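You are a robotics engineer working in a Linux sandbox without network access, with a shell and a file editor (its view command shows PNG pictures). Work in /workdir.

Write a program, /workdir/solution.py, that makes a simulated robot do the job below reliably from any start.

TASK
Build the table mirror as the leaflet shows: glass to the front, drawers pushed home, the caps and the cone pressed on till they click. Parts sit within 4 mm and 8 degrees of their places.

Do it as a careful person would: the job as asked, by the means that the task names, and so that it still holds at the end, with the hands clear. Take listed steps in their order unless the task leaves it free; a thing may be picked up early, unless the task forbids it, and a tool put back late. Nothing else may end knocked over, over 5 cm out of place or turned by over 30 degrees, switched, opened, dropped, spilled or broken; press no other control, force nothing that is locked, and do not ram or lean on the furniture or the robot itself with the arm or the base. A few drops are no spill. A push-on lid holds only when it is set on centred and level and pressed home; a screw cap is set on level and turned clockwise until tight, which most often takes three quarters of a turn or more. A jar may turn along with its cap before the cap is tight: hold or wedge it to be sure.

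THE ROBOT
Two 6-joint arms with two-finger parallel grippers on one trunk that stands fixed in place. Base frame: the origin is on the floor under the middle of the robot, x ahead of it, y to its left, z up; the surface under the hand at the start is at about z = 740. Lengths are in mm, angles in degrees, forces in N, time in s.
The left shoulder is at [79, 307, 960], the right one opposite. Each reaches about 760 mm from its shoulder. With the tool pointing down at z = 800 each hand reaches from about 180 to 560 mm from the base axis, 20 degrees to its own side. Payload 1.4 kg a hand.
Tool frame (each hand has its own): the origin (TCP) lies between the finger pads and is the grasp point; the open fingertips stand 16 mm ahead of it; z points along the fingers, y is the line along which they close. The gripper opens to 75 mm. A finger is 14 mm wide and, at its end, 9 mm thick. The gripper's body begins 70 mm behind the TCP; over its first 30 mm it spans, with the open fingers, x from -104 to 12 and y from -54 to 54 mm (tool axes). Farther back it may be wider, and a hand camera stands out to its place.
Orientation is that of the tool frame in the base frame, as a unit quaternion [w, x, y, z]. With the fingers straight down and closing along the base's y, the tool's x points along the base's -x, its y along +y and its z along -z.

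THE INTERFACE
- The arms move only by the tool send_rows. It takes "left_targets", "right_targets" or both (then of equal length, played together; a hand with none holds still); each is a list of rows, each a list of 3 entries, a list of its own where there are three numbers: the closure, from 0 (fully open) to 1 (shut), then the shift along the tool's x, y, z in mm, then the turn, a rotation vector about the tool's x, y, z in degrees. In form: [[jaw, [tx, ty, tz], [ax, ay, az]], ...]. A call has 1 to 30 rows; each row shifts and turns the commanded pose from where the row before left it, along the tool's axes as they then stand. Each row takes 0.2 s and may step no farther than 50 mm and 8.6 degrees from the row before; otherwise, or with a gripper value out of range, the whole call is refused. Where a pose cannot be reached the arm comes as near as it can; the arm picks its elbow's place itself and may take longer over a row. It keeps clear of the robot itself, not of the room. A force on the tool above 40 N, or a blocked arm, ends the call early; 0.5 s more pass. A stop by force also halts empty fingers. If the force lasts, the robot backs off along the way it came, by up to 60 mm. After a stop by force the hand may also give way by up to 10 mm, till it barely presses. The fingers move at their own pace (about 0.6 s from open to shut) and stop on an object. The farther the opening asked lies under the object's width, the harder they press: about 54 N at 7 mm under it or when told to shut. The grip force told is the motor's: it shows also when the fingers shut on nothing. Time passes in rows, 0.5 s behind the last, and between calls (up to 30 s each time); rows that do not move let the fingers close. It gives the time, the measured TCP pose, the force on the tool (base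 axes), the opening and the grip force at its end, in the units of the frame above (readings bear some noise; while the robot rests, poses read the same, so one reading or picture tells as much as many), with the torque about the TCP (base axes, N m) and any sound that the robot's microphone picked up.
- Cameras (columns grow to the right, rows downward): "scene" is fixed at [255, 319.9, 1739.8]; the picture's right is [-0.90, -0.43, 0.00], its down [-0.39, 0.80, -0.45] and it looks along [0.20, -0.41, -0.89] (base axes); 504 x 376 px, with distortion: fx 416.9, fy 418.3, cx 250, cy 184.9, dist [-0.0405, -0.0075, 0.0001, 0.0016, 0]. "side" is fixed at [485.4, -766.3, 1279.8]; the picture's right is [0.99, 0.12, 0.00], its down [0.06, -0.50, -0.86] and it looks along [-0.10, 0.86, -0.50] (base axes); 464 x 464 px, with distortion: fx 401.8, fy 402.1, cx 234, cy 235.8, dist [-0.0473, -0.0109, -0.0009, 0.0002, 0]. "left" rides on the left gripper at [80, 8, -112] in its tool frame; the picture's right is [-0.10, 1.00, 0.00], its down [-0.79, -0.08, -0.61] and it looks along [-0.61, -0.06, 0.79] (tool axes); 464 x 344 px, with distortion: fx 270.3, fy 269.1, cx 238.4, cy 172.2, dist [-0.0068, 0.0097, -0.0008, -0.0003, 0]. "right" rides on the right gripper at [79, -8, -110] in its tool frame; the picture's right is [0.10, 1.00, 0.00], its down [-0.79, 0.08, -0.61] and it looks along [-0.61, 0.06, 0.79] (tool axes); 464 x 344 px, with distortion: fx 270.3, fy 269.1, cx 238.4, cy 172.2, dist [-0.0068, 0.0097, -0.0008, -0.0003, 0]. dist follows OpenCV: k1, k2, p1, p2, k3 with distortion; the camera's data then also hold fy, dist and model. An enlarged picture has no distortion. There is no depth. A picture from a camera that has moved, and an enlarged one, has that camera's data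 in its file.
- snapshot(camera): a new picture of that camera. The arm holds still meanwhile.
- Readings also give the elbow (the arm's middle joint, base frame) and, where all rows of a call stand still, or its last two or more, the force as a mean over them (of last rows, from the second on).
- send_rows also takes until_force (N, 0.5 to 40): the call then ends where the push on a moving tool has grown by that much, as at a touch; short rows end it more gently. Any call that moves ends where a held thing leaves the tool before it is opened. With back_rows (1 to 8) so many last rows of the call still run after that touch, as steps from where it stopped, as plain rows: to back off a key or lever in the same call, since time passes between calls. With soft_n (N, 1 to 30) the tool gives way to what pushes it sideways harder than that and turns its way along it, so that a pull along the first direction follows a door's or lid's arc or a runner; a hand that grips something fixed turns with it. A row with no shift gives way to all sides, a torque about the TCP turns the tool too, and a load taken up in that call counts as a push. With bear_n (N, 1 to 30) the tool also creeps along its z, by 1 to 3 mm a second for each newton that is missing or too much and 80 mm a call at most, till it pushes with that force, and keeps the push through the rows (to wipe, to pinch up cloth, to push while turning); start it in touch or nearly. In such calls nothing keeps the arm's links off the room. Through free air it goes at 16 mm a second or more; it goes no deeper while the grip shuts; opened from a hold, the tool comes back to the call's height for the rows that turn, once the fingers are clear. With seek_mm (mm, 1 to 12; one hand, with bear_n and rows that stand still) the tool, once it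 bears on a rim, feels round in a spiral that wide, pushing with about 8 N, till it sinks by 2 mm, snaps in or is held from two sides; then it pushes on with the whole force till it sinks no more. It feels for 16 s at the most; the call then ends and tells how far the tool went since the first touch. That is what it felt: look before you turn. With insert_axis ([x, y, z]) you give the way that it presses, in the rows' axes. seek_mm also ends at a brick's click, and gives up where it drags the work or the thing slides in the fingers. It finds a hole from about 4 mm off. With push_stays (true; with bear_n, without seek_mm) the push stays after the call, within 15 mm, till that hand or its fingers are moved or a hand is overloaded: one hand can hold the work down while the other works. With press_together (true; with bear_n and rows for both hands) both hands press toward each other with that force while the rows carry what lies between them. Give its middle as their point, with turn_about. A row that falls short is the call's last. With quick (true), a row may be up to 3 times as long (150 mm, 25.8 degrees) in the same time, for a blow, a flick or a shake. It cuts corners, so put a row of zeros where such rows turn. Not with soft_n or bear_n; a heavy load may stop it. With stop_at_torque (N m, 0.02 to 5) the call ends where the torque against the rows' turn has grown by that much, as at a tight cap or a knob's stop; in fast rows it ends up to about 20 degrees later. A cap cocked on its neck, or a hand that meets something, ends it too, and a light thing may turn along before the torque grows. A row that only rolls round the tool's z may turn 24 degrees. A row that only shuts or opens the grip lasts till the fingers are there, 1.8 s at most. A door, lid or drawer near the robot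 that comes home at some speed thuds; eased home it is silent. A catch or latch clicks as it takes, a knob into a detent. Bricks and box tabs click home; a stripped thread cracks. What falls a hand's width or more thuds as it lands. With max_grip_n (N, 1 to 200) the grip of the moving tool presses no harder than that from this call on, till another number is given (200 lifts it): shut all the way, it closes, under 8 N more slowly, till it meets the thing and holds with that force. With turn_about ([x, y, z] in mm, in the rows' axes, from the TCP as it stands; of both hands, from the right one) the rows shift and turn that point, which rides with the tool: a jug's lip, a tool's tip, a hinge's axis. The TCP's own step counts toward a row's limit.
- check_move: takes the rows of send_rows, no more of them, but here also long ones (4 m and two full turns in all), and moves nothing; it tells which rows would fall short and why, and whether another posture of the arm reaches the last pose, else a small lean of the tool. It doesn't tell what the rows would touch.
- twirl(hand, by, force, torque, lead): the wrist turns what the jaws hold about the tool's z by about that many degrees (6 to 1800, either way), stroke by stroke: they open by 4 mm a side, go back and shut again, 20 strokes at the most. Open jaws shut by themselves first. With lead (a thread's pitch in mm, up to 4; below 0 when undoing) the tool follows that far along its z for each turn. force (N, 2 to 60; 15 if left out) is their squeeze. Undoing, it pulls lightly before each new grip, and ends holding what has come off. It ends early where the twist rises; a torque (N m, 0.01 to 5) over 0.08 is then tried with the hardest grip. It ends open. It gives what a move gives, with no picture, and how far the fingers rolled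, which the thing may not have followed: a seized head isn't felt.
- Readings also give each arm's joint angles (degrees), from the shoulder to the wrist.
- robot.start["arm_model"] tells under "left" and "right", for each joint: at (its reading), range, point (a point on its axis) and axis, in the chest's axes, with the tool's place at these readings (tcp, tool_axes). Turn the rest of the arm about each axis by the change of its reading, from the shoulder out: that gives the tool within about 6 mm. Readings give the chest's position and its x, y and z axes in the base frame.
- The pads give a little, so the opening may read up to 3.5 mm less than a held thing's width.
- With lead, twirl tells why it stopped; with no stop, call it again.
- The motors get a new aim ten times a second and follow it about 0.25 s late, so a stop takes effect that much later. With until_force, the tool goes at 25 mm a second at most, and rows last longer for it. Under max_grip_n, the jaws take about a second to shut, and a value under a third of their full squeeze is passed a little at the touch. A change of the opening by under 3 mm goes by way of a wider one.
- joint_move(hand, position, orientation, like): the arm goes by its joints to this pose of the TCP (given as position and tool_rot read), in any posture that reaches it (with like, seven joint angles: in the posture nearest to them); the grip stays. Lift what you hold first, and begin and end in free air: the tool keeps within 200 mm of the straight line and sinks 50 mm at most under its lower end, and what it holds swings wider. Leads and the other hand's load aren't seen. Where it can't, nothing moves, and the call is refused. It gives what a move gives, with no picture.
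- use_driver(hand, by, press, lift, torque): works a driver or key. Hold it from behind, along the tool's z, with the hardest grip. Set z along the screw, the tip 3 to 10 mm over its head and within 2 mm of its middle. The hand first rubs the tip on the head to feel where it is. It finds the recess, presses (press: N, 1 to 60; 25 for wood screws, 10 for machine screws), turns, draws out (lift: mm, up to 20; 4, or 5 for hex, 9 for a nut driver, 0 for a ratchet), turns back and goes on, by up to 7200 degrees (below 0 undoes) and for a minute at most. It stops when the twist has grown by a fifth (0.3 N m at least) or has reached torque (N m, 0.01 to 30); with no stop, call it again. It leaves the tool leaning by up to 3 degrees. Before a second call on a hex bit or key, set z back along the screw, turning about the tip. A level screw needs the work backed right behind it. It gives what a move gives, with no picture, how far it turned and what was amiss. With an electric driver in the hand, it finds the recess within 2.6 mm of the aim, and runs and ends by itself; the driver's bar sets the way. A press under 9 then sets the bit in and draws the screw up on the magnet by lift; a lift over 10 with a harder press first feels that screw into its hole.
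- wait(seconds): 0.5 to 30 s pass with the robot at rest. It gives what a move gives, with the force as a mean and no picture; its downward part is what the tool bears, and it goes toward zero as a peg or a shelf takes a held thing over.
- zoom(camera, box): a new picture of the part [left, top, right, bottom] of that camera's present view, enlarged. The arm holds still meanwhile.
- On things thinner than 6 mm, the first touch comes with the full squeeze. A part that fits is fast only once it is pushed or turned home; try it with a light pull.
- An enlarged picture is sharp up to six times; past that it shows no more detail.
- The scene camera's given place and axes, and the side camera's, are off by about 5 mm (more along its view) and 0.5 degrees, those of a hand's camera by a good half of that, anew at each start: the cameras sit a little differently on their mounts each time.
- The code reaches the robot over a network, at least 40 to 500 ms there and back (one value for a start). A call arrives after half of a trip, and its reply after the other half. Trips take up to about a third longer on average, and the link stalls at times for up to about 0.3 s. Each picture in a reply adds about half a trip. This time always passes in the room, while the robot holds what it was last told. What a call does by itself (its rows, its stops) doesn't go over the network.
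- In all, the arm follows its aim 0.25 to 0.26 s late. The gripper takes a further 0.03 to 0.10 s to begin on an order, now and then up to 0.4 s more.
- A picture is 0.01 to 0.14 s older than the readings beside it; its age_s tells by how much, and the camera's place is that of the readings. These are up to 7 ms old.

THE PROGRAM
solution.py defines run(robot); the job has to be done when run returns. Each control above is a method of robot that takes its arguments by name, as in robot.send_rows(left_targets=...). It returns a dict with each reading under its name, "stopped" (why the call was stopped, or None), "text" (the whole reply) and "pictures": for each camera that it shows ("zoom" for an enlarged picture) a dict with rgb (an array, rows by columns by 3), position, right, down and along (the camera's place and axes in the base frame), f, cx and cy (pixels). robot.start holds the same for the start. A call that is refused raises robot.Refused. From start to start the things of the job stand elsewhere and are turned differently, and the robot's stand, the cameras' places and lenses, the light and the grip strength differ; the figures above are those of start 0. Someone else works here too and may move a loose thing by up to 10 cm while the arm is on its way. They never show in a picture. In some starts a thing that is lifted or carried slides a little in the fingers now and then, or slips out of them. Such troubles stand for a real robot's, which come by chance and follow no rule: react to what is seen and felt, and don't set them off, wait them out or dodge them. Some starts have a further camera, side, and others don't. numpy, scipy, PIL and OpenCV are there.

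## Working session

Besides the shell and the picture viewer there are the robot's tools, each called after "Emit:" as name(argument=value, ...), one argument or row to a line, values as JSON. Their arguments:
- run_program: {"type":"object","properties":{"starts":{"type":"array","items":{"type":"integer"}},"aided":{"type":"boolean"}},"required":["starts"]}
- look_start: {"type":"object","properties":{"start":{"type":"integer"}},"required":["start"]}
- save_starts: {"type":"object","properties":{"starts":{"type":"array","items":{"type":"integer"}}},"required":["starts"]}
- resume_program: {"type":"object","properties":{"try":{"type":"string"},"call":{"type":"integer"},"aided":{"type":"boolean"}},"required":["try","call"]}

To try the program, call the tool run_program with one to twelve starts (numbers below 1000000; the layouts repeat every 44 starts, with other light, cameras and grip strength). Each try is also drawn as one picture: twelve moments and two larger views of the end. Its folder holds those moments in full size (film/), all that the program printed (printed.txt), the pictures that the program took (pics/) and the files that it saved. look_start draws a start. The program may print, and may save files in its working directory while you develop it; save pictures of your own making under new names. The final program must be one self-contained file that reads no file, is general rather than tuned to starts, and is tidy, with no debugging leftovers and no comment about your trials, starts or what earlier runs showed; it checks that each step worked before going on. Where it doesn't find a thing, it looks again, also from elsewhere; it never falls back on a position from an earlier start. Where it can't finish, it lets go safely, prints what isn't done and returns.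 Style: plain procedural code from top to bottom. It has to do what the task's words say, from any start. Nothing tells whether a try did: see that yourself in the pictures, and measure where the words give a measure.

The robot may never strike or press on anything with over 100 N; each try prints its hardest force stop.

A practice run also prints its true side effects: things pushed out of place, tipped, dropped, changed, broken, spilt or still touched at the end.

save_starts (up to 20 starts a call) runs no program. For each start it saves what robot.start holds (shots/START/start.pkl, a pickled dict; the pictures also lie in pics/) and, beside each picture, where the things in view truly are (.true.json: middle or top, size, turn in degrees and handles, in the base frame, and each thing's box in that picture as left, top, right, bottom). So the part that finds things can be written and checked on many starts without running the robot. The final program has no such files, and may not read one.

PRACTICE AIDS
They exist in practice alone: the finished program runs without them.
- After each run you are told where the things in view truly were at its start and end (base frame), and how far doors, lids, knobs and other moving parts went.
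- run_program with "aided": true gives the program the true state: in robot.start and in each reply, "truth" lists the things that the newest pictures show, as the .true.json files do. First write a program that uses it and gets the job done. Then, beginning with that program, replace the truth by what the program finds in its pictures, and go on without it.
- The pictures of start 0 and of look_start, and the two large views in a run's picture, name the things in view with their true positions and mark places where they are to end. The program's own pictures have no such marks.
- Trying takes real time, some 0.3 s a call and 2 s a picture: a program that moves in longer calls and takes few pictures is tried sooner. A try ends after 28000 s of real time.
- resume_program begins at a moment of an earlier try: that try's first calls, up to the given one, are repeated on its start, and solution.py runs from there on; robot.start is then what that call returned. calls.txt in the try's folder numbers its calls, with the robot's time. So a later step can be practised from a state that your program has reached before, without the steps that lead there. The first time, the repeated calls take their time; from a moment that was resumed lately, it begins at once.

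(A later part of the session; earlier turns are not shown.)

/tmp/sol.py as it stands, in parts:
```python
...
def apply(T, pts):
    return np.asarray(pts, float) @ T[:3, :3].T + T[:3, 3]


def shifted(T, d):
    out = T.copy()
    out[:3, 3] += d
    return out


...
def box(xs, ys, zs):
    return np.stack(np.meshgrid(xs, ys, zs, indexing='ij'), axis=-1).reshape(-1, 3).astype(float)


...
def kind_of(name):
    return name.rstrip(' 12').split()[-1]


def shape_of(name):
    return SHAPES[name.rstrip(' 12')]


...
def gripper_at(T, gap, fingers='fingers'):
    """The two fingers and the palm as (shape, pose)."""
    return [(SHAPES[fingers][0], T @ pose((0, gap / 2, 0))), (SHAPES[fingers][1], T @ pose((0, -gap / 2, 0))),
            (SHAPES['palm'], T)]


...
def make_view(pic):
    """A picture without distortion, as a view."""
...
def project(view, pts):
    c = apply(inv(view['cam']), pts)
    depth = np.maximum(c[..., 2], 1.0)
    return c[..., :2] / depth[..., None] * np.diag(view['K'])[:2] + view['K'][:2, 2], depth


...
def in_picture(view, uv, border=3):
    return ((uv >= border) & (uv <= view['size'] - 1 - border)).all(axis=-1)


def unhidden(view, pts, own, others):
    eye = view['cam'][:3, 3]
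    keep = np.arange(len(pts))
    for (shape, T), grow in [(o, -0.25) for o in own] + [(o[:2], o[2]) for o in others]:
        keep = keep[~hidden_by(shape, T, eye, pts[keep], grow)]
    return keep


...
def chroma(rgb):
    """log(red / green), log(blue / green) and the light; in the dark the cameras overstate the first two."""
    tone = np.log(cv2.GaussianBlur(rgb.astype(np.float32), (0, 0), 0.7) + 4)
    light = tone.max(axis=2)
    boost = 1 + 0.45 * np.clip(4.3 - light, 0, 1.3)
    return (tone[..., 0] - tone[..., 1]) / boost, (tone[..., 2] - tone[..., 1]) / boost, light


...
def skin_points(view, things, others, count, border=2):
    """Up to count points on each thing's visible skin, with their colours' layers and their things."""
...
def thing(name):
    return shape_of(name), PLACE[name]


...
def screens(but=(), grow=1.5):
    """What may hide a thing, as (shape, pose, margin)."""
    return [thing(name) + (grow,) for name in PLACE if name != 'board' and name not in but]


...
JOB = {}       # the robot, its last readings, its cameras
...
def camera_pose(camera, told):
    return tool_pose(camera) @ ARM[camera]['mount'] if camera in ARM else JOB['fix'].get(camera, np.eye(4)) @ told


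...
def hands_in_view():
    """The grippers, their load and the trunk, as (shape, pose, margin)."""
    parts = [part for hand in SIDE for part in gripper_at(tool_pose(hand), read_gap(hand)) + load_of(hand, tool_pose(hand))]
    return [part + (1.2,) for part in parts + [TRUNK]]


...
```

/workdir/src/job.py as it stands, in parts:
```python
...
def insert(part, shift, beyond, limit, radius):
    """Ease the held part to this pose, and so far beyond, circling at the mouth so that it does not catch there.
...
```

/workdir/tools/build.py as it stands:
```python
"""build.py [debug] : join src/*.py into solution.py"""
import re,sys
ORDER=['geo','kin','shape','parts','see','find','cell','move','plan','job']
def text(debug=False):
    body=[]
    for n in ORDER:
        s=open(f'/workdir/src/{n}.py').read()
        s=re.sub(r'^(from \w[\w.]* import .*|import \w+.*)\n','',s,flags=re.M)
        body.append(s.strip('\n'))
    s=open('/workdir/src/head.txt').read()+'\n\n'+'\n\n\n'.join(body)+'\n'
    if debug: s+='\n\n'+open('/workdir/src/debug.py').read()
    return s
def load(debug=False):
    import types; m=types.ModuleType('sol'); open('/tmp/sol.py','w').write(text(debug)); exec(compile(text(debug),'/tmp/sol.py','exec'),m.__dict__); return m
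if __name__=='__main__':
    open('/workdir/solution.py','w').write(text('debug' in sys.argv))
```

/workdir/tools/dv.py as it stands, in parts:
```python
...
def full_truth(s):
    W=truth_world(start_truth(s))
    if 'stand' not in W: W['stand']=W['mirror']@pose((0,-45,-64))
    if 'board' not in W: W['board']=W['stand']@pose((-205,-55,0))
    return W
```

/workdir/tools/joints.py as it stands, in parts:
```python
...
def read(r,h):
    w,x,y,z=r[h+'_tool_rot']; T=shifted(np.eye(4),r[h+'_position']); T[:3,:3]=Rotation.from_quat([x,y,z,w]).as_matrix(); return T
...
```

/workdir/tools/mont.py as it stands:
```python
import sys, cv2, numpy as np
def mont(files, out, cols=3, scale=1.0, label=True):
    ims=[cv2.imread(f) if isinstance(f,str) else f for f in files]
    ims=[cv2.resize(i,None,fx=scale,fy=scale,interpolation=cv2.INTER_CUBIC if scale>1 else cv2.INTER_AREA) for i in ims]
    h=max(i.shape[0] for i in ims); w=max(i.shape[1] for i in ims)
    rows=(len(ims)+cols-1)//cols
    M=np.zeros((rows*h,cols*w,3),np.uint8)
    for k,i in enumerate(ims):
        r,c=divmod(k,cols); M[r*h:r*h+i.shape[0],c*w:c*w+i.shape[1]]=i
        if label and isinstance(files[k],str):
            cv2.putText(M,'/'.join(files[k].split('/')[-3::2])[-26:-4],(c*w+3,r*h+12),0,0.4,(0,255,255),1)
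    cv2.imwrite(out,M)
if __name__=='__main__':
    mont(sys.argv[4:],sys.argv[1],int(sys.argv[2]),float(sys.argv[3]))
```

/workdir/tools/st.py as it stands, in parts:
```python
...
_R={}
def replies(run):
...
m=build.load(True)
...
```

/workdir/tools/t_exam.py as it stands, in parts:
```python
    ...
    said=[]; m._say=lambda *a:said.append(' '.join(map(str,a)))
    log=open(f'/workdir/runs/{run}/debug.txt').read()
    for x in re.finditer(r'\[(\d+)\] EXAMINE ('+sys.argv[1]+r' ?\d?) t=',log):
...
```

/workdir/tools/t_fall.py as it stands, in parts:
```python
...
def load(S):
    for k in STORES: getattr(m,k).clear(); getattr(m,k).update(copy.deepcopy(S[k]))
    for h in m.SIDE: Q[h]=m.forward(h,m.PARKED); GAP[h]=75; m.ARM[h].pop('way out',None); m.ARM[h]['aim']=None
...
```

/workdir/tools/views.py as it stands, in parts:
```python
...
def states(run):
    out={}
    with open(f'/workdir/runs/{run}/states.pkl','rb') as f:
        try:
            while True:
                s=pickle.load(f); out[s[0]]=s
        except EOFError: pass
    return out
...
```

```bash
cd /workdir; cat src/cell.py
```

```text
from find import *
from kin import *


# ---------------------------------------------------------------- the robot, and where its hands truly are

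JOB = {}       # the robot, its last readings, its cameras
ARM = {}       # for each hand: its calibration, its camera's mount, the opening asked
HELD = {}      # the part in a hand: hand, name, pose in the tool's frame now and as taken, way of holding it
DONE = set()   # the parts that are known to sit as they should
ROOM_MIDDLE = pose((400, 0, FELT_Z))
DRIFT = 0.2    # degrees by which a joint's error wanders with the posture


class Trouble(Exception):
    """A step did not go as planned."""


SETBACKS = (Trouble, LookupError, ValueError)     # a fit or a plan may also come up empty


def command(control, **arguments):
    try:
        reply = getattr(JOB['robot'], control)(**arguments)
    except JOB['robot'].Refused as refusal:
        raise Trouble(f'the robot refused: {refusal}')
    if 'left_position' in reply:
        JOB['now'] = reply
    JOB['heard'] += ' ' + str(reply.get('heard', ''))
    return reply


def read_pose(hand):
    w, x, y, z = JOB['now'][hand + '_tool_rot']
    T = shifted(np.eye(4), JOB['now'][hand + '_position'])
    T[:3, :3] = Rotation.from_quat([x, y, z, w]).as_matrix()
    return T


def read_joints(hand):
    return inverse(hand, read_pose(hand))


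def read_gap(hand):
    return JOB['now'][hand + '_finger_gap']


def errors_of(x):
    """Joint, tool and base errors in a calibration vector."""
    return x[:6] + x[6:12], pose(x[12:15], x[15:18]), ROOM_MIDDLE @ pose(x[18:21], x[21:]) @ inv(ROOM_MIDDLE)


def pose_at(hand, q, x=None):
    """The tool's true pose at these joint readings."""
    joints, tool, base = errors_of(ARM[hand]['x'] if x is None else x)
    return base @ forward(hand, q + joints) @ tool


def joints_for(hand, T):
    """The joint readings that truly give this tool pose, or these."""
    joints, tool, base = errors_of(ARM[hand]['x'])
    return inverse(hand, inv(base) @ T @ inv(tool)) - joints


def tool_pose(hand):
    return pose_at(hand, read_joints(hand))


def begin(robot):
    for store in (JOB, ARM, HELD, SEATED, DONE, PLACE, DOUBT, UNSURE, PHANTOMS):
        store.clear()
    JOB.update(robot=robot, now=robot.start, casts={}, fix={}, first={}, drops={}, heard='', troubles=0, tight=[])
    command('wait', seconds=0.5)
    for hand in SIDE:
        view = take_view(hand)
        ARM[hand] = {'x': np.zeros(24), 'q': read_joints(hand), 'gap': 75.0,
                     'mount': inv(read_pose(hand)) @ view['told'], 'lens': {'K': view['K'], 'size': view['size']},
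                     'P': spread(*[2.5] * 6, *[DRIFT] * 6, 2, 2, 3, 0.4, 0.4, 0.4, 9, 9, 5, 0.4, 0.4, 0.6)}


def hand_doubt(hand, pivot):
    """How the tool moves, about the pivot, with each number of the calibration; this ages with the posture."""
    arm, q = ARM[hand], read_joints(hand)
    fade = np.ones(24)
    fade[6:12] = np.exp(-0.02 - np.abs(q - arm['q']).max() / 25)
    arm['x'], arm['q'] = arm['x'] * fade, q
    arm['P'] = arm['P'] * np.outer(fade, fade) + np.diag(DRIFT ** 2 * (1 - fade ** 2))
    back = inv(pose_at(hand, q))
    return np.array([as_vector(pose_at(hand, q, arm['x'] + 0.1 * d) @ back, pivot) / 0.1 for d in np.eye(24)]).T


def learn(hand, H, error, cov):
    """Take in a measured error of the tool's pose, with the covariance that is left of it."""
    arm = ARM[hand]
    before = H @ arm['P'] @ H.T
    gain = arm['P'] @ H.T @ np.linalg.inv(before)
    arm['x'] = arm['x'] + gain @ error
    arm['P'] = arm['P'] - gain @ (before - cov) @ gain.T


# ---------------------------------------------------------------- looking

def camera_pose(camera, told):
    return tool_pose(camera) @ ARM[camera]['mount'] if camera in ARM else JOB['fix'].get(camera, np.eye(4)) @ told


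def take_view(camera, box=None):
    if box is None:
        view = make_view(command('snapshot', camera=camera)['pictures'][camera])
    else:
        view = make_view(command('zoom', camera=camera, box=[int(round(b)) for b in box])['pictures']['zoom'])
    view['cam'] = camera_pose(camera, view['told'])
    view.update(cast=np.median(JOB['casts'].get(camera, [(0, 0)]), axis=0).tolist(), shaded=camera in ARM)
    return view


def sight_of(hand, T):
    """The view, without a picture, that the hand's camera has with the tool at T."""
    return dict(ARM[hand]['lens'], cam=T @ ARM[hand]['mount'])


def zoom_on(hand, pts):
    """An enlarged view that holds the points."""
    wide = sight_of(hand, tool_pose(hand))
    uv = np.clip(project(wide, pts)[0], 0, wide['size'])
    size = wide['size'] * np.clip((np.ptp(uv, axis=0) / wide['size']).max() * 1.2, 1 / 3.5, 1)
    corner = np.clip((uv.min(axis=0) + uv.max(axis=0) - size) / 2, 0, wide['size'] - size)
    return take_view(hand, np.r_[corner, corner + size])


def load_of(hand, T):
    """What the hand at pose T carries, as a list of (shape, pose)."""
    if HELD.get('hand') != hand:
        return []
    return moved(T @ HELD['T'], [(shape_of(HELD['name']), np.eye(4))] + riders_of(HELD['name']))


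def held_pose():
    return tool_pose(HELD['hand']) @ HELD['T']


def hands_in_view():
    """The grippers, their load and the trunk, as (shape, pose, margin)."""
    parts = [part for hand in SIDE for part in gripper_at(tool_pose(hand), read_gap(hand)) + load_of(hand, tool_pose(hand))]
    return [part + (1.2,) for part in parts + [TRUNK]]


def match_room(views, name, slack, others, pivot, cov, start, move=np.eye(4)):
    """Lay all known things on the views, from first guesses of their shared motion and of the named one's own."""
    names = [other for other in PLACE if other != name and other not in SEATED]
    riders = [rider for rider in unsteady() if rider in PLACE]
    groups = [firm_body(other) for other in [name] + names] + [[thing(rider)] for rider in riders]
    slacks = [slack] + [DOUBT[other] for other in names] + [spread(3, 3, 1.5, 1.5, 1.5, 1.5)] * len(riders)
    moves = [start, move] + [np.eye(4)] * len(names) + [move if name == 'chest' else np.eye(4)] * len(riders)
    fit = adjust(views, groups, slacks, others, pivot, cov, moves)
    return dict(fit, matched=fit['share'] @ fit['amount'])


def check_glass(view, others):
    """Turn the mirror's pose about if the view shows its painted back where the glass should be."""
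    T = PLACE['mirror']
    pts = apply(T, along_y(np.vstack([circle(r, -5) for r in (20, 40)])))
    pts = pts[in_picture(view, project(view, pts)[0])]
    u, v = project(view, pts[unhidden(view, pts, [], others + screens(['mirror']))])[0].round().astype(int).T
    if len(u) > 20 and unit((T - view['cam'])[:3, 3]) @ T[:3, 1] > 0.4 and colour_map(view, 'rose')[v, u].mean() > 0.75:
        PLACE['mirror'] = T @ ABOUT
        unseat('mirror')
        raise Trouble('the mirror faces the other way')


def check_knob(view, name, others):
    """Turn a drawer's pose about if the view shows its knob at the other end."""
    poses = [PLACE[name], PLACE[name] @ pose((0, DRAWER_LENGTH, 0)) @ ABOUT]
    fits = [locate([view], [(shape_of(name), T)], others + screens([name]), leeway(name, 2, 1.5), 600) for T in poses]
    own, about = (fit['amount'] * (fit['score'] - 0.3) for fit in fits)
    if about > 1.2 * own + 5:
        PLACE[name] = fits[1]['move'] @ poses[1]
        raise Trouble(f'the {name} faces the other way')


def check_fork(name, T):
    """Turn the pose T of a post if the last look's views show its fork at the other end, or its slot the other way."""
    poses = [T @ end @ pose(turn=(0, 0, yaw)) for end in (np.eye(4), pose((0, 0, POST_HEIGHT), (0, 180, 0))) for yaw in (0, 90)]
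    others, cov = hands_in_view() + screens([name], -0.3), cov_about(spread(0.3, 0.3, 1, 0.2, 0.2, 1), T, T[:3, 3])
    fits = [adjust(JOB['views'], [[(SHAPES['fork'], at)]], [cov], others, T[:3, 3], EXACT, blur=(2, 1.1)) for at in poses]
    merits = [fit['amount'][0] * (fit['share'][0] - 0.4) for fit in fits]
    if max(merits) > max(1, merits[0] + 3):
        PLACE[name] = poses[np.argmax(merits)]
        unseat(name)
        raise Trouble(f'the {name} has its fork the other way')


def look(hand, name='board', near=(), anew=False):
    """Find the hand's camera among the known things, the named one from it, and what the hand holds.

    near gives points worth an enlarged view; anew says that the thing may have been pushed about.
    Tells whether the thing is 'found', 'hidden' or 'gone', or whether the view is 'unclear'.
    """
    pivot = apply(tool_pose(hand), (-20, 0, -100))
    H = hand_doubt(hand, pivot)
    cov, slack = H @ ARM[hand]['P'] @ H.T, DOUBT[name] + anew * leeway(name, 1.5, 1)
    T, views, others = tool_pose(hand), [take_view(hand)], hands_in_view()
    views[0]['mask'] = covered(views[0], [other[:2] for other in others[:-1]], 3)
    starts = search(views[0], [thing(n) for n in PLACE], others, pivot, 1.5 * cov, 4000, keep=2)
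    fit = max((match_room(views, name, slack, others, pivot, cov, M) for _, M in starts), key=lambda f: f['matched'], default=None)
    verdict = 'found' if fit and fit['matched'] > max(40, 0.35 * fit['amount'].sum()) else 'unclear'
    shared, move = fit['moves'][:2] if verdict == 'found' else (np.eye(4), np.eye(4))
    if verdict == 'found' and anew:
        body = moved(shared, [thing(n) for n in body_of(name)])
        around = others + [(shape, shared @ at, grow) for shape, at, grow in screens(body_of(name))]
        seen = locate(views, body, around, slack + leeway(name, 5, 3.5))
        if seen['score'] > FOUND and seen['amount'] > 8 and (seen['share'] > 0.52 or name == 'chest'):
            move = inv(shared) @ seen['move'] @ shared
            step = as_vector(move, middle_of(*thing(name)))
            slack = slack + np.outer(step, step)
        else:
            verdict = 'hidden' if outline(views[0], body, around)[2].sum() < 1.2 * shape_of(name)['radius'] / 4 else 'gone'
    if len(near) and verdict in ('found', 'hidden'):
        views.append(zoom_on(hand, apply(shared, near)))
    if verdict != 'unclear':
        fit = match_room(views, name, slack, others, pivot, cov, shared, move)
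        shared = fit['moves'][0]
        learn(hand, H, as_vector(inv(shared), pivot), fit['covs'][0])
    if verdict == 'found' and name != 'board':
        settle_on(name, fit['moves'][1] @ PLACE[name], fit['covs'][1])
    JOB['views'] = [dict(view, cam=inv(shared) @ view['cam']) for view in views]
    if verdict == 'found':
        JOB['casts'].setdefault(hand, []).append(cast_seen(JOB['views'][0], hands_in_view() + screens()))
    if verdict == 'found' and 'mirror' in PLACE:
        check_glass(JOB['views'][0], others)
    if verdict == 'found' and anew and name in DRAWERS and not lies_flat(name):
        check_knob(JOB['views'][0], name, others)
    if verdict == 'found' and anew and kind_of(name) == 'post':
        check_fork(name, PLACE[name])
    if HELD.get('hand') == hand:
        find_held(inv(shared) @ T)
    return verdict


def measure(name, seat, play):
    """Find a part round a seat on the chest in the last look's views, given its play there.

    Gives its pose in the chest's frame, its score, and whether enough of it is in view to tell.
    """
    part = (shape_of(name), PLACE['chest'] @ seat)
    others = hands_in_view() + screens([name], -0.3)
    cov = cov_about(play, PLACE['chest'] @ pose(middle_of(part[0], seat)), middle_of(*part))
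    views = sorted(JOB['views'], key=lambda view: outline(view, [part], others)[2].sum())
    fit = locate(views, [part], others, cov, 1000, False)
    plain = outline(views[-1], [part], others)[2].sum() > 12
    return inv(PLACE['chest']) @ fit['move'] @ part[1], fit['score'], plain


def shift_held(T, fit):
    """Take in a fit of the held part; the mirror lies flat between the pads, which is surer than a view of its edge."""
    if fit['score'] > FOUND:
        at = inv(T) @ fit['move'] @ T @ HELD['T']
        if HELD['name'] == 'mirror':
            at = pose(turn=np.degrees(np.cross(at[:3, 1], (0, np.sign(at[1, 1]), 0)))) @ at
            at[1, 3] = 0
        HELD.update(T=at, way=dict(HELD['way'], G=inv(at)))


def find_held(T):
    """Measure in the last look's views how the held part lies in the fingers of the tool at T; it may have slid there."""
    part = load_of(HELD['hand'], T)
    others = [finger + (1.0,) for finger in gripper_at(T, read_gap(HELD['hand'])) + [TRUNK]] + screens()
    middle, aslant = middle_of(*part[0]), 6 if kind_of(HELD['name']) in ROUND else 0.6
    usual, slid = (cov_about(c, T, middle) for c in (spread(1, 0.7, 1, 0.6, 1.5, 0.6), spread(5, 0.7, 5, aslant, 9, 0.6)))
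    fit, wider = (locate(JOB['views'], part, others, cov, tries, False) for cov, tries in ((usual, 600), (slid, 3000)))
    shift_held(T, wider if wider['share'] > fit['share'] + 0.08 and wider['score'] > fit['score'] else fit)


def look_across(hand, near):
    """The holding hand's camera cannot tell well how far off things are: measure its load from this other hand."""
    view, T = zoom_on(hand, near), tool_pose(HELD['hand'])
    load = load_of(HELD['hand'], T)
    others = hands_in_view() + screens([name for name in body_of('chest') if name not in unsteady()])
    chest = locate([view], firm_body('chest'), others, spread(2.5, 2.5, 1.5, 0.3, 0.3, 0.8), 1500, False)
    if chest['score'] > FOUND:
        view['cam'] = inv(chest['move']) @ view['cam']
        ray = np.r_[3 * unit(near.mean(axis=0) - apply(T, ARM[HELD['hand']]['mount'][:3, 3])), 0, 0, 0]
        others = [finger + (2.0,) for finger in gripper_at(T, read_gap(HELD['hand']))] + screens()
        shift_held(T, locate([view], load, others, spread(0.8, 0.8, 0.8, 1, 1, 1) + np.outer(ray, ray), 1000, False))


def tune_mount(hand, cov):
    """Correct the camera's mount by where it sees the fingers; gives the covariance that is left."""
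    wide, T = take_view(hand), tool_pose(hand)
    parts = gripper_at(T, read_gap(hand))
    tips = apply(T, box((-20, 8), (-read_gap(hand) / 2 - 8, read_gap(hand) / 2 + 8), (-25, 15)))
    if cov is None:
        cov = cov_about(spread(3.5, 3.5, 3.5, 0.25, 0.25, 0.25), wide['cam'], middle_of(*parts[0]))
    fit = locate([zoom_on(hand, tips), wide], parts[:2], [parts[2] + (2.0,)], cov, 2500, False)
    if fit['share'] < 0.6:
        return cov
    ARM[hand]['mount'] = inv(T) @ inv(fit['move']) @ wide['cam']
    return 2 * fit['cov']


def fix_camera(camera, wide, view):
    """Correct a fixed camera's place by the known things; the first one, which finds the board, also by the trunk."""
    first, eye, cov = not JOB['fix'], view['cam'][:3, 3], spread(6, 6, 9, 0.5, 0.5, 0.5)
    slack, others = DOUBT.get('board', spread(10, 10, 0.05, 0.02, 0.02, 2)), [TRUNK + (15,)]
    starts = [M for _, M in search(view, [thing(name) for name in PLACE], others, eye, cov)] or [np.eye(4)]
    fit = max((match_room([view], 'board', slack, others, eye, cov, M) for M in starts), key=lambda f: f['matched'])
    fix = inv(fit['moves'][0])
    back = inv(find_ledge(dict(wide, cam=fix @ wide['cam']))) if first else np.eye(4)
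    JOB['fix'][camera], view['cam'] = back @ fix, back @ fix @ view['cam']
    PLACE['board'], DOUBT['board'] = back @ fit['moves'][1] @ PLACE['board'], spread(0.7, 0.7, 0.1, 0.03, 0.03, 0.1)


def overview(camera):
    """A fixed camera's sharp view of the board and the table round it."""
    wide = take_view(camera)
    if 'board' not in PLACE:
        PLACE['board'], wide['cast'] = find_board(wide)
        if PLACE['board'] is None:
            del PLACE['board']
            return None
    ground = apply(PLACE['board'], box(np.linspace(-370, 370, 20), np.linspace(-200, 280, 13), (0,)))
    above = apply(PLACE['board'], box((-300, 300), (-150, 150), (130,)))
    uv = project(wide, ground)[0]
    uv = uv[in_picture(wide, uv)]
    size = wide['size'] * min(1, 1.15 * wide['K'][0, 0] / project(wide, PLACE['board'][:3, 3])[1])
    counts = np.ceil((np.ptp(uv, axis=0) - 4) / (size - 4)).astype(int)
    tiles = [wide]
    for x, y, _ in box(*(np.linspace(a, b, n) for a, b, n in zip(uv.min(axis=0), uv.max(axis=0) - size, counts)), (0,)):
        corner = np.clip((x, y), 0, wide['size'] - size)
        if ((uv > corner + 6) & (uv < corner + size - 6)).all(axis=1).any():
            tiles.append(take_view(camera, np.r_[corner, corner + size]))
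    view = dict(joined(tiles, np.vstack([ground, above]), 1.2), cast=wide['cast'])
    view['cast'] = cast_seen(view, [TRUNK + (15,)] + screens())
    JOB['casts'][camera] = [view['cast']]
    if camera not in JOB['fix']:
        fix_camera(camera, wide, view)
    return dict(view, changes=changes(view, JOB['first'].setdefault(camera, view)))


def take_stock(view, names):
    """See that the named things are where they were, and search the view for the others, which may have fallen."""
    for name in [name for name in names if name in PLACE]:
        group = body_of(name)
        fit = locate([view], [thing(n) for n in group], screens(group), DOUBT[name] + leeway(name, 3, 2))
        if fit['score'] > FOUND:
            settle_on(name, fit['move'] @ PLACE[name], fit['cov'])
        elif name != 'stand':
            forget(name)
    for name in [name for name in names if name not in PLACE]:
        fallen = kind_of(name) in FALLEN and (name in DOUBT or JOB['troubles'] > 0)
        fall = JOB['drops'].get(name)
        rays = blobs(view, name, 8 if kind_of(name) in ROUND else 3 + 2 * fallen, fall, 160 + 50 * JOB['troubles'])
        seek([view], name, rays + [(fall, UP)] * (fall is not None), fallen)
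        if name not in PLACE and kind_of(name) == 'cap' and fallen:
            tops = [apply(PLACE[top], box(range(-75, 76, 15), range(-45, 46, 15), (0,))) for top in TOPS if top in PLACE]
            seek([view], name, [(spot, UP) for top in tops for spot in top], False)
        if fallen:
            UNSURE.add(name)
```

```bash
cd /workdir; grep -E "LOOK|TROUBLE|STOCK" runs/041_start177/debug.txt | cut -c1-170 | head -32; echo; grep -E "LOOK|TROUBLE|STOCK" runs/041_start181/debug.txt | cut -c1-170 | sed -n '20,42p'
```

```text
[11] STOCK missing [] chest est [373.5 102.2 785. ] y170.0 t0.0
[15] LOOK l board found fix [ 1.  -4.5 -0.1] m 600/850
[19] LOOK l board found fix [ 2.1  1.7 -1. ] m 504/668
[21] LOOK l board found fix [-0.9 -0.9 -0.7] m 583/793
[26] LOOK r board found fix [-1.7 -2.9 -1.3] m 552/706
[30] LOOK r board found fix [-0.4 -1.4 -1.7] m 498/652
[32] LOOK r board found fix [ 0.3 -1.6 -0. ] m 665/824
[37] LOOK l dish found fix [3.7 2.4 3.3] m 917/1111 0.40(0.89,0.21,46)
[39] LOOK l dish found fix [ 1.6  0.4 -0.3] m 368/472
[45] LOOK l board found fix [-0.2 -2.3  1.5] m 394/594 0.51(0.77,0.51,82) 0.56(0.85,0.51,80)
[48] LOOK l board found fix [ 0.4 -0.5  0.5] m 549/819 0.68(0.85,0.71,302) 0.68(0.86,0.71,303)
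[54] LOOK l dish found fix [ 0.2 -0.8 -1.5] m 963/1273 0.49(0.79,0.45,66)
[56] LOOK l chest gone fix [-0.6  1.5  1. ] m 388/539 0.24(0.75,0.03,295)
[56] TROUBLE the chest is not seen where it was
[64] STOCK missing [] chest est [373.3 102.  785. ] y170.1 t0.0
[67] LOOK l dish found fix [1.1 0.1 0.1] m 820/1053 0.62(0.93,0.52,82)
[69] LOOK l dish found fix [ 0.7 -0.  -0.8] m 417/616
[74] LOOK l board found fix [-0.7  1.7 -0.4] m 548/771 0.57(0.86,0.52,90) 0.57(0.85,0.52,89)
[77] LOOK l board found fix [0.7 0.2 0.1] m 475/641 0.54(0.89,0.43,317) 0.54(0.90,0.43,318)
[83] LOOK l dish found fix [-0.   0.2 -0.7] m 839/1035 0.62(0.93,0.53,82)
[85] LOOK l chest gone fix [-0.7 -0.7  0.5] m 417/579 0.23(0.73,0.01,219)
[85] TROUBLE the chest is not seen where it was
[93] STOCK missing [] chest est [373.3 102.  785. ] y170.1 t0.0
[98] LOOK l dish found fix [ 0.8  0.9 -0.4] m 644/797 0.55(0.95,0.40,82)
[100] LOOK l dish found fix [ 0.8  0.6 -0.4] m 345/442
[105] LOOK l board found fix [-0.7 -0.9  0.6] m 336/437 0.50(0.79,0.48,87) 0.52(0.82,0.48,88)
[108] LOOK l board found fix [-0.2 -0.7 -0.2] m 508/606 0.52(0.84,0.45,316) 0.52(0.84,0.45,316)
[114] LOOK l dish found fix [-0.3  0.  -0.5] m 853/987 0.46(0.89,0.31,56)
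[116] LOOK l chest gone fix [-0.6  1.6  1. ] m 398/560 0.24(0.75,0.03,288)
[116] TROUBLE the chest is not seen where it was
[124] STOCK missing [] chest est [373.3 102.  785. ] y170.1 t0.0
[128] LOOK l dish found fix [-0.2 -3.2 -0.9] m 560/618 0.67(0.83,0.72,74)

[81] LOOK r chest found fix [-1.4 -1.6  0.8] m 501/747 0.59(0.69,0.78,142)
[82] LOOK l chest found fix [-0.2  0.8 -1.4] m 376/499 0.59(0.76,0.67,187) 0.58(0.76,0.66,188)
[84] LOOK r chest found fix [-0.2 -0.1  0.1] m 486/737 0.56(0.65,0.79,158)
[86] LOOK l chest found fix [ 0.7  0.3 -0.3] m 558/706 0.68(0.83,0.74,533) 0.68(0.84,0.74,532)
[89] LOOK r chest found fix [-0.1  0.  -0. ] m 484/744 0.53(0.62,0.79,152)
[91] LOOK l chest found fix [-0.3 -0.8  0.5] m 526/672 0.66(0.83,0.70,529) 0.66(0.83,0.71,528)
[101] LOOK l chest found fix [-0.6  0.7 -0.2] m 1037/1309 0.37(0.75,0.28,360)
[104] LOOK l chest found fix [ 0.4  0.1 -0.1] m 484/590 0.43(0.81,0.34,408)
[112] LOOK l chest gone fix [ 0.3 -1.   0.8] m 565/742 0.31(0.77,0.15,380)
[112] TROUBLE the chest is not where it was
[118] STOCK missing [] chest est [471.5  41.9 785. ] y-91.1 t0.0
[120] LOOK l chest gone fix [-0.1  1.6 -0.7] m 428/570 0.32(0.74,0.19,393)
[120] TROUBLE the chest is not where it was
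[126] STOCK missing [] chest est [471.5  41.9 785. ] y-91.1 t0.0
[128] LOOK l chest gone fix [ 0.2 -0.   0.2] m 431/574 0.32(0.74,0.19,395)
[128] TROUBLE the chest is not where it was
[134] STOCK missing [] chest est [471.5  41.9 785. ] y-91.1 t0.0
[136] LOOK l chest gone fix [-0.1 -0.  -0.2] m 428/568 0.33(0.75,0.19,388)
[136] TROUBLE the chest is not where it was
[142] STOCK missing [] chest est [471.5  41.9 785. ] y-91.1 t0.0
[144] LOOK l chest gone fix [ 0.1 -0.3  0. ] m 422/568 0.32(0.74,0.18,390)
[144] TROUBLE the chest is not where it was
[150] STOCK missing [] chest est [471.5  41.9 785. ] y-91.1 t0.0
```

```bash
cd /workdir; cat tools/st.py; python3 tools/mont.py v/m.png 3 1 runs/041_start177/dbg/0056.jpg runs/041_start177/dbg/0085.jpg runs/041_start181/dbg/0120.jpg
```

```text
"""at(run, n): module with the state of a run after call n, whose robot replays the recorded replies"""
import sys,os,pickle; sys.path.insert(0,'/workdir/tools')
os.environ['REPLAY']='1'
import build, numpy as np, cv2
from mont import mont
_R={}
def replies(run):
    if run not in _R:
        out=[]
        with open(f'/workdir/runs/{run}/replies.pkl','rb') as f:
            out.append((None,None,pickle.load(f)))
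            try:
                while True: out.append(pickle.load(f))
            except EOFError: pass
        _R[run]=out
    return _R[run]
class Robot:
    class Refused(Exception): pass
    def __init__(s,run,n):
        s.R=replies(run); s.n=n
        s.start=next(r[2] for r in s.R[n::-1] if 'left_position' in r[2])
    def __getattr__(s,control):
        def f(**kw):
            s.n+=1; c,k,r=s.R[s.n]
            assert c==control,(s.n,c,control)
            return dict(r,pictures={c:dict(p,rgb=cv2.imdecode(p['rgb'],1)) for c,p in r.get('pictures',{}).items()})
        return f
os.makedirs('/tmp/w',exist_ok=True)
m=build.load(True)
m._say=lambda *a:print(*a)
def at(run,n):
    os.chdir('/tmp/w')
    m.restore(Robot(run,n),run,n)
    m._D['last']=next((r[2]['truth'] for r in replies(run)[n::-1] if r[2].get('truth')),[])
    return m
def draw(view,things,others=(),scale=2,col=(0,255,255),sp=6,r=10):
    im=cv2.resize(view['rgb'][...,::-1],None,fx=scale,fy=scale,interpolation=cv2.INTER_CUBIC).copy()
    if things:
        for p in m.project(view,m.outline(view,things,others,spacing=sp)[0])[0]:
            q=(p+0.5)*scale-0.5
            cv2.circle(im,(int(q[0]*16),int(q[1]*16)),r,col,-1,cv2.LINE_AA,4)
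    return im
def show(hand,scale=2,sp=7,r=14,out='/workdir/v/a.png',which=None,extra=()):
    T=m.tool_pose(hand)
    th=[m.thing(n) for n in m.PLACE]+m.load_of(hand,T)+list(extra); ot=[p+(1.0,) for p in m.gripper_at(T,m.read_gap(hand))]
    vs=m.JOB['views'] if which is None else [m.JOB['views'][which]]
    ims=[draw(v,th,ot,scale,sp=sp,r=r) for v in vs]
    h=min(len(i) for i in ims)
    cv2.imwrite(out,np.hstack([i[:h] for i in ims]))
```

View /workdir/v/m.png

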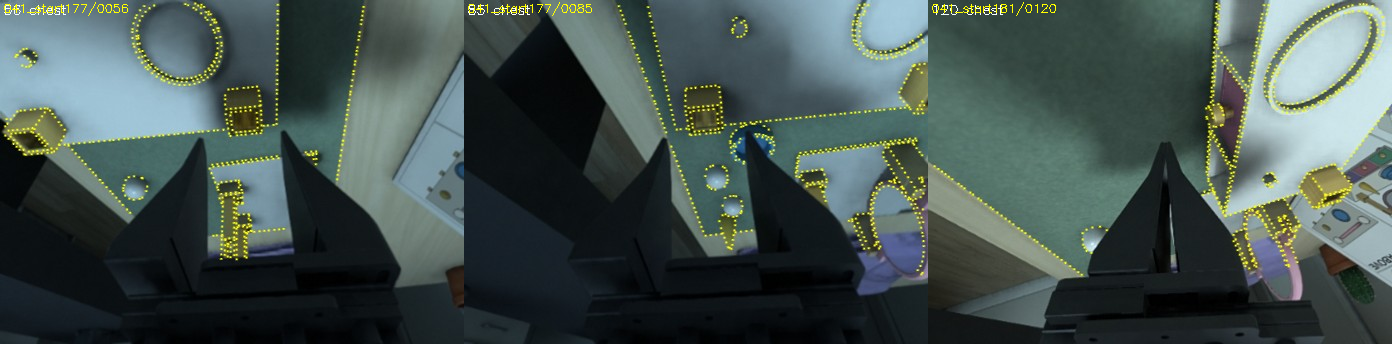

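```bash
cd /workdir; cat > tools/t_col.py <<'E'
"""collect colour samples of known surfaces from recorded hand-camera looks: t_col.py OUT RUN..."""
import sys,re; sys.path.insert(0,'/workdir/tools')
from st import *
import st
m._say=lambda *a:None
out=[]
for run in sys.argv[2:]:
    log=open(f'/workdir/runs/{run}/debug.txt').read()
    R=replies(run)
    looks=[(int(x[1]),x[2],x[3]) for x in re.finditer(r'\[(\d+)\] LOOK (.) (.*?) (?:found|gone) fix',log)]
    S={}
    with open(f'/workdir/runs/{run}/states.pkl','rb') as f:
        try:
            while True: s=pickle.load(f); S[s[0]]=s
        except EOFError: pass
    for n,h,name in looks[::2]:
        k=n if R[n][0]=='snapshot' else n-1
        if R[k][0]!='snapshot' or n not in S: continue
        s=S[n]
        for store,saved in zip((m.JOB,m.ARM,m.HELD,m.SEATED,m.PLACE,m.DOUBT,m.DONE,m.UNSURE),s[1:]): store.clear(); store.update(saved)
        m.JOB['now']=next(r[2] for r in R[n::-1] if 'left_position' in r[2])
        hand='left' if h=='l' else 'right'
        p=R[k][2]['pictures'][hand]; v=m.make_view(dict(p,rgb=cv2.imdecode(p['rgb'],1))); v['cam']=m.camera_pose(hand,None)
        a,b,l=m.chroma(v['rgb']); hands=[x[:2]+(3.0,) for x in m.hands_in_view()]
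        cast=np.median(m.JOB['casts'].get(hand,[(0,0)]),axis=0); row={'run':run,'n':n,'hand':hand,'cast':cast}
        for nm in m.PLACE:
            pts,layer,_=m.skin_points(v,[m.thing(nm)],hands+m.screens([nm],2.0),150)
            u,w=np.round(m.project(v,pts)[0]).astype(int).T
            for L in np.unique(layer):
                i=layer==L; col=list(m.COLOURS)[L-m.DIRECTIONS]
                row.setdefault(col+':'+m.kind_of(nm),[]).append(np.c_[a[w[i],u[i]],b[w[i],u[i]],l[w[i],u[i]],v['rgb'][w[i],u[i]]].astype(np.float16))
        out.append(row)
    st._R.clear()
pickle.dump(out,open(sys.argv[1],'wb'))
E
export OMP_NUM_THREADS=1; A=$(ls runs | grep -E "^(033|035|036)_"); B=$(ls runs | grep -E "^(037|040|041)_"); time (timeout 550 python3 tools/t_col.py /workdir/v/col1.pkl $A & timeout 550 python3 tools/t_col.py /workdir/v/col2.pkl $B; wait)
cat > /tmp/c.py <<'E'
import pickle,numpy as np
np.set_printoptions(precision=2,suppress=True,linewidth=200,floatmode='fixed')
D=pickle.load(open('/workdir/v/col1.pkl','rb'))+pickle.load(open('/workdir/v/col2.pkl','rb'))
keys=sorted({(r['run'],r['hand']) for r in D}); T=[]
for k in keys:
    rows=[r for r in D if (r['run'],r['hand'])==k]
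    def med(c,lo=3.7,hi=5.4):
        x=[y for r in rows for y in r.get(c,[])]
        if not x: return np.full(2,np.nan)
        x=np.vstack(x).astype(float); x=x[(x[:,2]>lo)&(x[:,2]<hi)]; return np.median(x[:,:2],axis=0)
    cast=rows[-1]['cast']; T.append((k,cast,med('felt:board')-(-.11,-.16),med('white:chest')-(.03,-.05)))
T.sort(key=lambda t:-np.abs(t[3]-t[1]).max())
for k,c,f,w in T[:14]: print(k,'cast',c,'felt',f,'white',w,'w-cast',w-c)
A=np.array([np.r_[t[1],t[2],t[3]] for t in T]); print('felt sd',np.nanstd(A[:,2:4],0),'w-felt mean',np.nanmean(A[:,4:]-A[:,2:4],0),'sd',np.nanstd(A[:,4:]-A[:,2:4],0))
E
python3 /tmp/c.py
```

```text
('041_start177', 'left') cast [0.00 0.00] felt [-0.26  0.13] white [-0.24  0.13] w-cast [-0.24  0.13]
('041_start181', 'left') cast [0.00 0.00] felt [-0.18  0.07] white [-0.15  0.07] w-cast [-0.15  0.07]
('041_start177', 'right') cast [-0.01  0.00] felt [-0.01  0.00] white [-0.04 -0.04] w-cast [-0.03 -0.05]
('033_start23', 'left') cast [-0.01 -0.01] felt [-0.01 -0.01] white [ 0.01 -0.05] w-cast [ 0.02 -0.04]
('033_start21', 'left') cast [-0.05  0.08] felt [-0.05  0.08] white [-0.04  0.04] w-cast [ 0.01 -0.04]
('033_start26', 'right') cast [-0.06  0.04] felt [-0.05  0.04] white [-0.05  0.01] w-cast [ 0.01 -0.03]
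('033_start21', 'right') cast [-0.01  0.06] felt [-0.00  0.06] white [0.00 0.03] w-cast [ 0.02 -0.03]
('033_start23', 'right') cast [-0.00 -0.00] felt [ 0.00 -0.00] white [ 0.01 -0.03] w-cast [ 0.02 -0.03]
('040_start100', 'left') cast [ 0.05 -0.00] felt [ 0.06 -0.01] white [ 0.06 -0.03] w-cast [ 0.00 -0.03]
('037_start95', 'right') cast [ 0.03 -0.07] felt [ 0.03 -0.07] white [ 0.05 -0.09] w-cast [ 0.02 -0.03]
('041_start181', 'right') cast [-0.05  0.03] felt [-0.05  0.03] white [-0.03  0.02] w-cast [ 0.02 -0.01]
('035_start29', 'right') cast [ 0.04 -0.03] felt [ 0.05 -0.03] white [ 0.05 -0.05] w-cast [ 0.01 -0.02]
('036_start105', 'right') cast [-0.04  0.07] felt [-0.04  0.07] white [-0.03  0.05] w-cast [ 0.02 -0.02]
('036_start98', 'right') cast [ 0.07 -0.02] felt [ 0.07 -0.02] white [ 0.08 -0.04] w-cast [ 0.01 -0.02]
felt sd [0.05 0.04] w-felt mean [ 0.01 -0.00] sd [0.01 0.01]
real	1m30.258s
user	2m44.171s
sys	0m2.828s
```

Emit:
save_starts(
  starts=[176,177,178,179,180,181,182,183,184,185,186,187,188,189,190,191,192,193,194,195],
)

```text
shots/176: start.pkl, pics/000_scene.true.json, pics/000_right.true.json, pics/000_left.true.json, pics/000_side.true.json
shots/177: start.pkl, pics/000_scene.true.json, pics/000_right.true.json, pics/000_left.true.json, pics/000_side.true.json
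shots/178: start.pkl, pics/000_scene.true.json, pics/000_right.true.json, pics/000_left.true.json, pics/000_side.true.json
shots/179: start.pkl, pics/000_scene.true.json, pics/000_right.true.json, pics/000_left.true.json, pics/000_side.true.json
shots/180: start.pkl, pics/000_scene.true.json, pics/000_right.true.json, pics/000_left.true.json, pics/000_side.true.json
shots/181: start.pkl, pics/000_scene.true.json, pics/000_right.true.json, pics/000_left.true.json, pics/000_side.true.json
shots/182: start.pkl, pics/000_scene.true.json, pics/000_right.true.json, pics/000_left.true.json, pics/000_side.true.json
shots/183: start.pkl, pics/000_scene.true.json, pics/000_right.true.json, pics/000_left.true.json, pics/000_side.true.json
shots/184: start.pkl, pics/000_scene.true.json, pics/000_right.true.json, pics/000_left.true.json, pics/000_side.true.json
shots/185: start.pkl, pics/000_scene.true.json, pics/000_right.true.json, pics/000_left.true.json, pics/000_side.true.json
shots/186: start.pkl, pics/000_scene.true.json, pics/000_right.true.json, pics/000_left.true.json, pics/000_side.true.json
shots/187: start.pkl, pics/000_scene.true.json, pics/000_right.true.json, pics/000_left.true.json, pics/000_side.true.json
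shots/188: start.pkl, pics/000_scene.true.json, pics/000_right.true.json, pics/000_left.true.json, pics/000_side.true.json
shots/189: start.pkl, pics/000_scene.true.json, pics/000_right.true.json, pics/000_left.true.json, pics/000_side.true.json
shots/190: start.pkl, pics/000_scene.true.json, pics/000_right.true.json, pics/000_left.true.json, pics/000_side.true.json
shots/191: start.pkl, pics/000_scene.true.json, pics/000_right.true.json, pics/000_left.true.json, pics/000_side.true.json
shots/192: start.pkl, pics/000_scene.true.json, pics/000_right.true.json, pics/000_left.true.json, pics/000_side.true.json
shots/193: start.pkl, pics/000_scene.true.json, pics/000_right.true.json, pics/000_left.true.json, pics/000_side.true.json
shots/194: start.pkl, pics/000_scene.true.json, pics/000_right.true.json, pics/000_left.true.json, pics/000_side.true.json
shots/195: start.pkl, pics/000_scene.true.json, pics/000_right.true.json, pics/000_left.true.json, pics/000_side.true.json
```

```bash
cd /workdir; cat tools/dv.py; ls shots/177 shots/177/pics; ls tools
```

```text
import sys,pickle,json,glob,time; sys.path.insert(0,'/workdir/src'); sys.path.insert(0,'/workdir/tools')
from see import *
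from kin import *
from parts import *
from mont import mont
np.set_printoptions(precision=2,suppress=True,linewidth=200)
def draw(view,things,others=(),scale=1.5,col=(0,255,255),im=None,text=None):
    if im is None: im=cv2.resize(view['rgb'][...,::-1],None,fx=scale,fy=scale,interpolation=cv2.INTER_CUBIC).copy()
    if things:
        pts,way,w,o=outline(view,things,others,spacing=4)
        for p in project(view,pts)[0]:
            q=(p+0.5)*scale-0.5
            cv2.circle(im,(int(q[0]*16),int(q[1]*16)),10,col,-1,cv2.LINE_AA,4)
    if text: cv2.putText(im,text,(3,14),0,0.45,(255,255,255),1)
    return im
def truth_world(things):
    W={};n={'post':0,'cap':0}
    for t in things:
        nm=t['name']; c=np.array(t['centre'])
        if 'yaw' not in t: continue
        T=pose(c,(0,0,t['yaw']))
        if 'chest' in nm: W['chest']=T@pose((0,0,-37))
        elif 'drawer' in nm: W[nm.split()[0]+' drawer']=T@pose((0,-37.5,-17))
        elif 'cap' in nm: n['cap']+=1; W[f"cap {n['cap']}"]=T@pose((0,0,-11))
        elif 'post' in nm: n['post']+=1; W[f"post {n['post']}"]=T@pose((0,0,-53.5))
        elif 'round' in nm: W['mirror']=T
        elif 'dish' in nm: W['dish']=T@pose((0,0,-8))
        elif 'cone' in nm: W['cone']=T@pose((0,0,-25))
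        elif 'stand' in nm: W['stand']=T@pose((0,0,-33))
        elif 'board' in nm: W['board']=T@pose((0,0,4))
    return W
def start_truth(s):
    T={}
    for f in glob.glob(f'/workdir/shots/{s}/pics/*.true.json'):
        for t in json.load(open(f))['things']: T[(t['name'],tuple(t['centre']))]=t
    return list(T.values())
def full_truth(s):
    W=truth_world(start_truth(s))
    if 'stand' not in W: W['stand']=W['mirror']@pose((0,-45,-64))
    if 'board' not in W: W['board']=W['stand']@pose((-205,-55,0))
    return W
shots/177:
pics
start.pkl

shots/177/pics:
000_left.json
000_left.png
000_left.true.json
000_right.json
000_right.png
000_right.true.json
000_scene.json
000_scene.png
000_scene.true.json
000_side.json
000_side.png
000_side.true.json
allplan.sh
brief.sh
build.py
dv.py
ed.py
endtruth.py
fall.sh
joints.py
lg.sh
log.sh
mont.py
old
r1.py
refit.py
replay.py
rest.py
seq.py
series.py
st.py
t_col.py
t_exam.py
t_fall.py
t_find.py
t_fork.py
t_lost.py
t_mirror.py
t_mshape.py
t_plan.py
t_survey.py
t_top.py
tab.py
views.py
```

```bash
cd /workdir; cat > tools/t_cams.py <<'E'
"""camera statistics of the saved starts"""
import sys; sys.path.insert(0,'/workdir/tools')
from dv import *
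import os
rows=[]
for s in sorted(map(int,os.listdir('/workdir/shots'))):
    S=pickle.load(open(f'/workdir/shots/{s}/start.pkl','rb'))
    try: W=full_truth(s)
    except KeyError: W=full_truth(s%44)
    for c,p in S['pictures'].items():
        v=make_view(p); a,b,l=chroma(v['rgb'])
        pts=apply(W['board'],box(np.linspace(-270,270,40),np.linspace(-120,120,20),(0,)))
        pts=pts[in_picture(v,project(v,pts)[0])&(project(v,pts)[1]>50)]
        oth=[(shape_of(n),T,6) for n,T in W.items() if n!='board']
        for h in ('left','right'):
            w,x,y,z=S[h+'_tool_rot']; T=shifted(np.eye(4),S[h+'_position']); T[:3,:3]=Rotation.from_quat([x,y,z,w]).as_matrix()
            oth+=[q+(6,) for q in gripper_at(T,75)]
        u,w=project(v,pts[unhidden(v,pts,[],oth)])[0].round().astype(int).T
        g=p['rgb'].astype(np.float32).mean(axis=2)
        noise=np.median(np.abs(cv2.Laplacian(g,cv2.CV_32F)))
        e=np.hypot(cv2.Sobel(g,cv2.CV_32F,1,0),cv2.Sobel(g,cv2.CV_32F,0,1)); g2=cv2.GaussianBlur(g,(0,0),2); e2=np.hypot(cv2.Sobel(g2,cv2.CV_32F,1,0),cv2.Sobel(g2,cv2.CV_32F,0,1))
        sharp=np.percentile(e,99.3)/np.percentile(e2,99.3)
        ok=len(u)>60
        rows.append((s,c,np.median(a[w,u])+.11 if ok else np.nan,np.median(b[w,u])+.16 if ok else np.nan,np.median(l[w,u]) if ok else np.nan,g.mean(),noise,sharp,v['floor'],(p['rgb'].min(axis=2)>240).mean()))
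pickle.dump(rows,open('/workdir/v/cams.pkl','wb'))
for c in ('scene','side','left','right'):
    R=[r for r in rows if r[1]==c]; A=np.array([r[2:] for r in R]); print(c,len(R))
    for k,nm in enumerate(('a','b','light','mean','noise','sharp','floor','clip')):
        o=[i for i in np.argsort(A[:,k]) if np.isfinite(A[i,k])]
        print(f'  {nm:6s}',' '.join(f'{R[i][0]}:{A[i,k]:.3g}' for i in o[:3]),'| med',f'{np.nanmedian(A[:,k]):.3g}','|',' '.join(f'{R[i][0]}:{A[i,k]:.3g}' for i in o[-3:]))
E
OMP_NUM_THREADS=1 timeout 500 python3 tools/t_cams.py
```

```text
scene 116
  a      105:-0.115 144:-0.108 26:-0.0694 | med -0.0114 | 59:0.0741 195:0.0889 107:0.0907
  b      61:-0.128 107:-0.103 183:-0.0904 | med -0.00348 | 148:0.083 21:0.0964 105:0.0992
  light  24:4.49 16:4.49 139:4.5 | med 4.74 | 53:5.01 185:5.01 55:5.08
  mean   102:81.3 56:82.5 7:83.3 | med 101 | 23:127 185:127 55:133
  noise  104:2.67 141:2.67 51:3 | med 3.33 | 54:4 55:4 99:4.33
  sharp  189:1.86 145:1.91 15:1.92 | med 2.39 | 90:2.93 182:2.96 134:3.03
  floor  141:0.0207 53:0.0225 22:0.0245 | med 0.0321 | 137:0.0407 65:0.0428 3:0.0438
  clip   2:0 7:0 13:0 | med 0.00201 | 141:0.038 60:0.0458 55:0.0488
side 116
  a      48:-0.199 94:-0.0889 181:-0.0738 | med -0.00695 | 50:0.0632 145:0.0654 65:0.142
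  b      50:-0.0973 61:-0.091 45:-0.0828 | med -0.00186 | 136:0.107 65:0.149 48:0.23
  light  65:3.63 136:4.12 179:4.47 | med 4.74 | 6:4.97 23:5.03 51:5.04
  mean   178:65.3 44:65.6 64:66.4 | med 82 | 142:113 48:118 97:132
  noise  92:2.67 182:2.67 187:2.67 | med 3 | 97:3.33 186:3.33 51:4
  sharp  141:2.1 176:2.1 20:2.14 | med 2.56 | 139:3.16 24:3.17 68:3.18
  floor  6:0.018 185:0.0188 65:0.0191 | med 0.0291 | 9:0.035 5:0.0353 66:0.037
  clip   2:0 10:0 15:0 | med 8.13e-05 | 101:0.0356 142:0.0411 185:0.047
left 116
  a      177:-0.256 181:-0.183 189:-0.112 | med -0.018 | 65:0.0503 71:0.0563 60:0.0738
  b      93:-0.0749 71:-0.0695 95:-0.0672 | med -0.00081 | 141:0.0904 89:0.0965 177:0.138
  light  101:4.43 16:4.44 179:4.45 | med 4.71 | 106:5.02 53:5.03 185:5.04
  mean   44:56.8 150:59.7 51:60.8 | med 82.1 | 48:109 46:117 185:121
  noise  96:2.33 20:2.33 150:2.33 | med 3 | 26:3.67 142:3.67 46:3.67
  sharp  64:1.65 22:1.67 8:1.67 | med 2.12 | 140:2.72 12:2.74 99:2.81
  floor  53:0.0274 20:0.028 182:0.0284 | med 0.0364 | 61:0.0435 13:0.0439 97:0.0463
  clip   0:0 1:0 2:0 | med 0 | 105:0.0219 185:0.0305 46:0.0492
right 116
  a      56:-0.0892 136:-0.0753 141:-0.0641 | med -0.0188 | 98:0.0718 101:0.0785 184:0.0865
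  b      101:-0.0906 183:-0.0821 71:-0.0778 | med -0.00333 | 21:0.067 105:0.0697 2:0.0716
  light  135:4.43 101:4.44 52:4.46 | med 4.75 | 142:5.02 143:5.04 185:5.08
  mean   138:54.3 62:59.7 134:61 | med 82.9 | 148:116 192:122 184:123
  noise  1:2.33 62:2.33 178:2.33 | med 2.67 | 105:3.67 192:3.67 145:4
  sharp  178:1.67 194:1.68 185:1.73 | med 2.12 | 97:2.55 188:2.57 139:2.61
  floor  1:0.024 19:0.0243 142:0.0258 | med 0.0309 | 5:0.0368 27:0.0377 99:0.0381
  clip   0:0 1:0 5:0 | med 0 | 105:0.0155 184:0.026 55:0.0307
```

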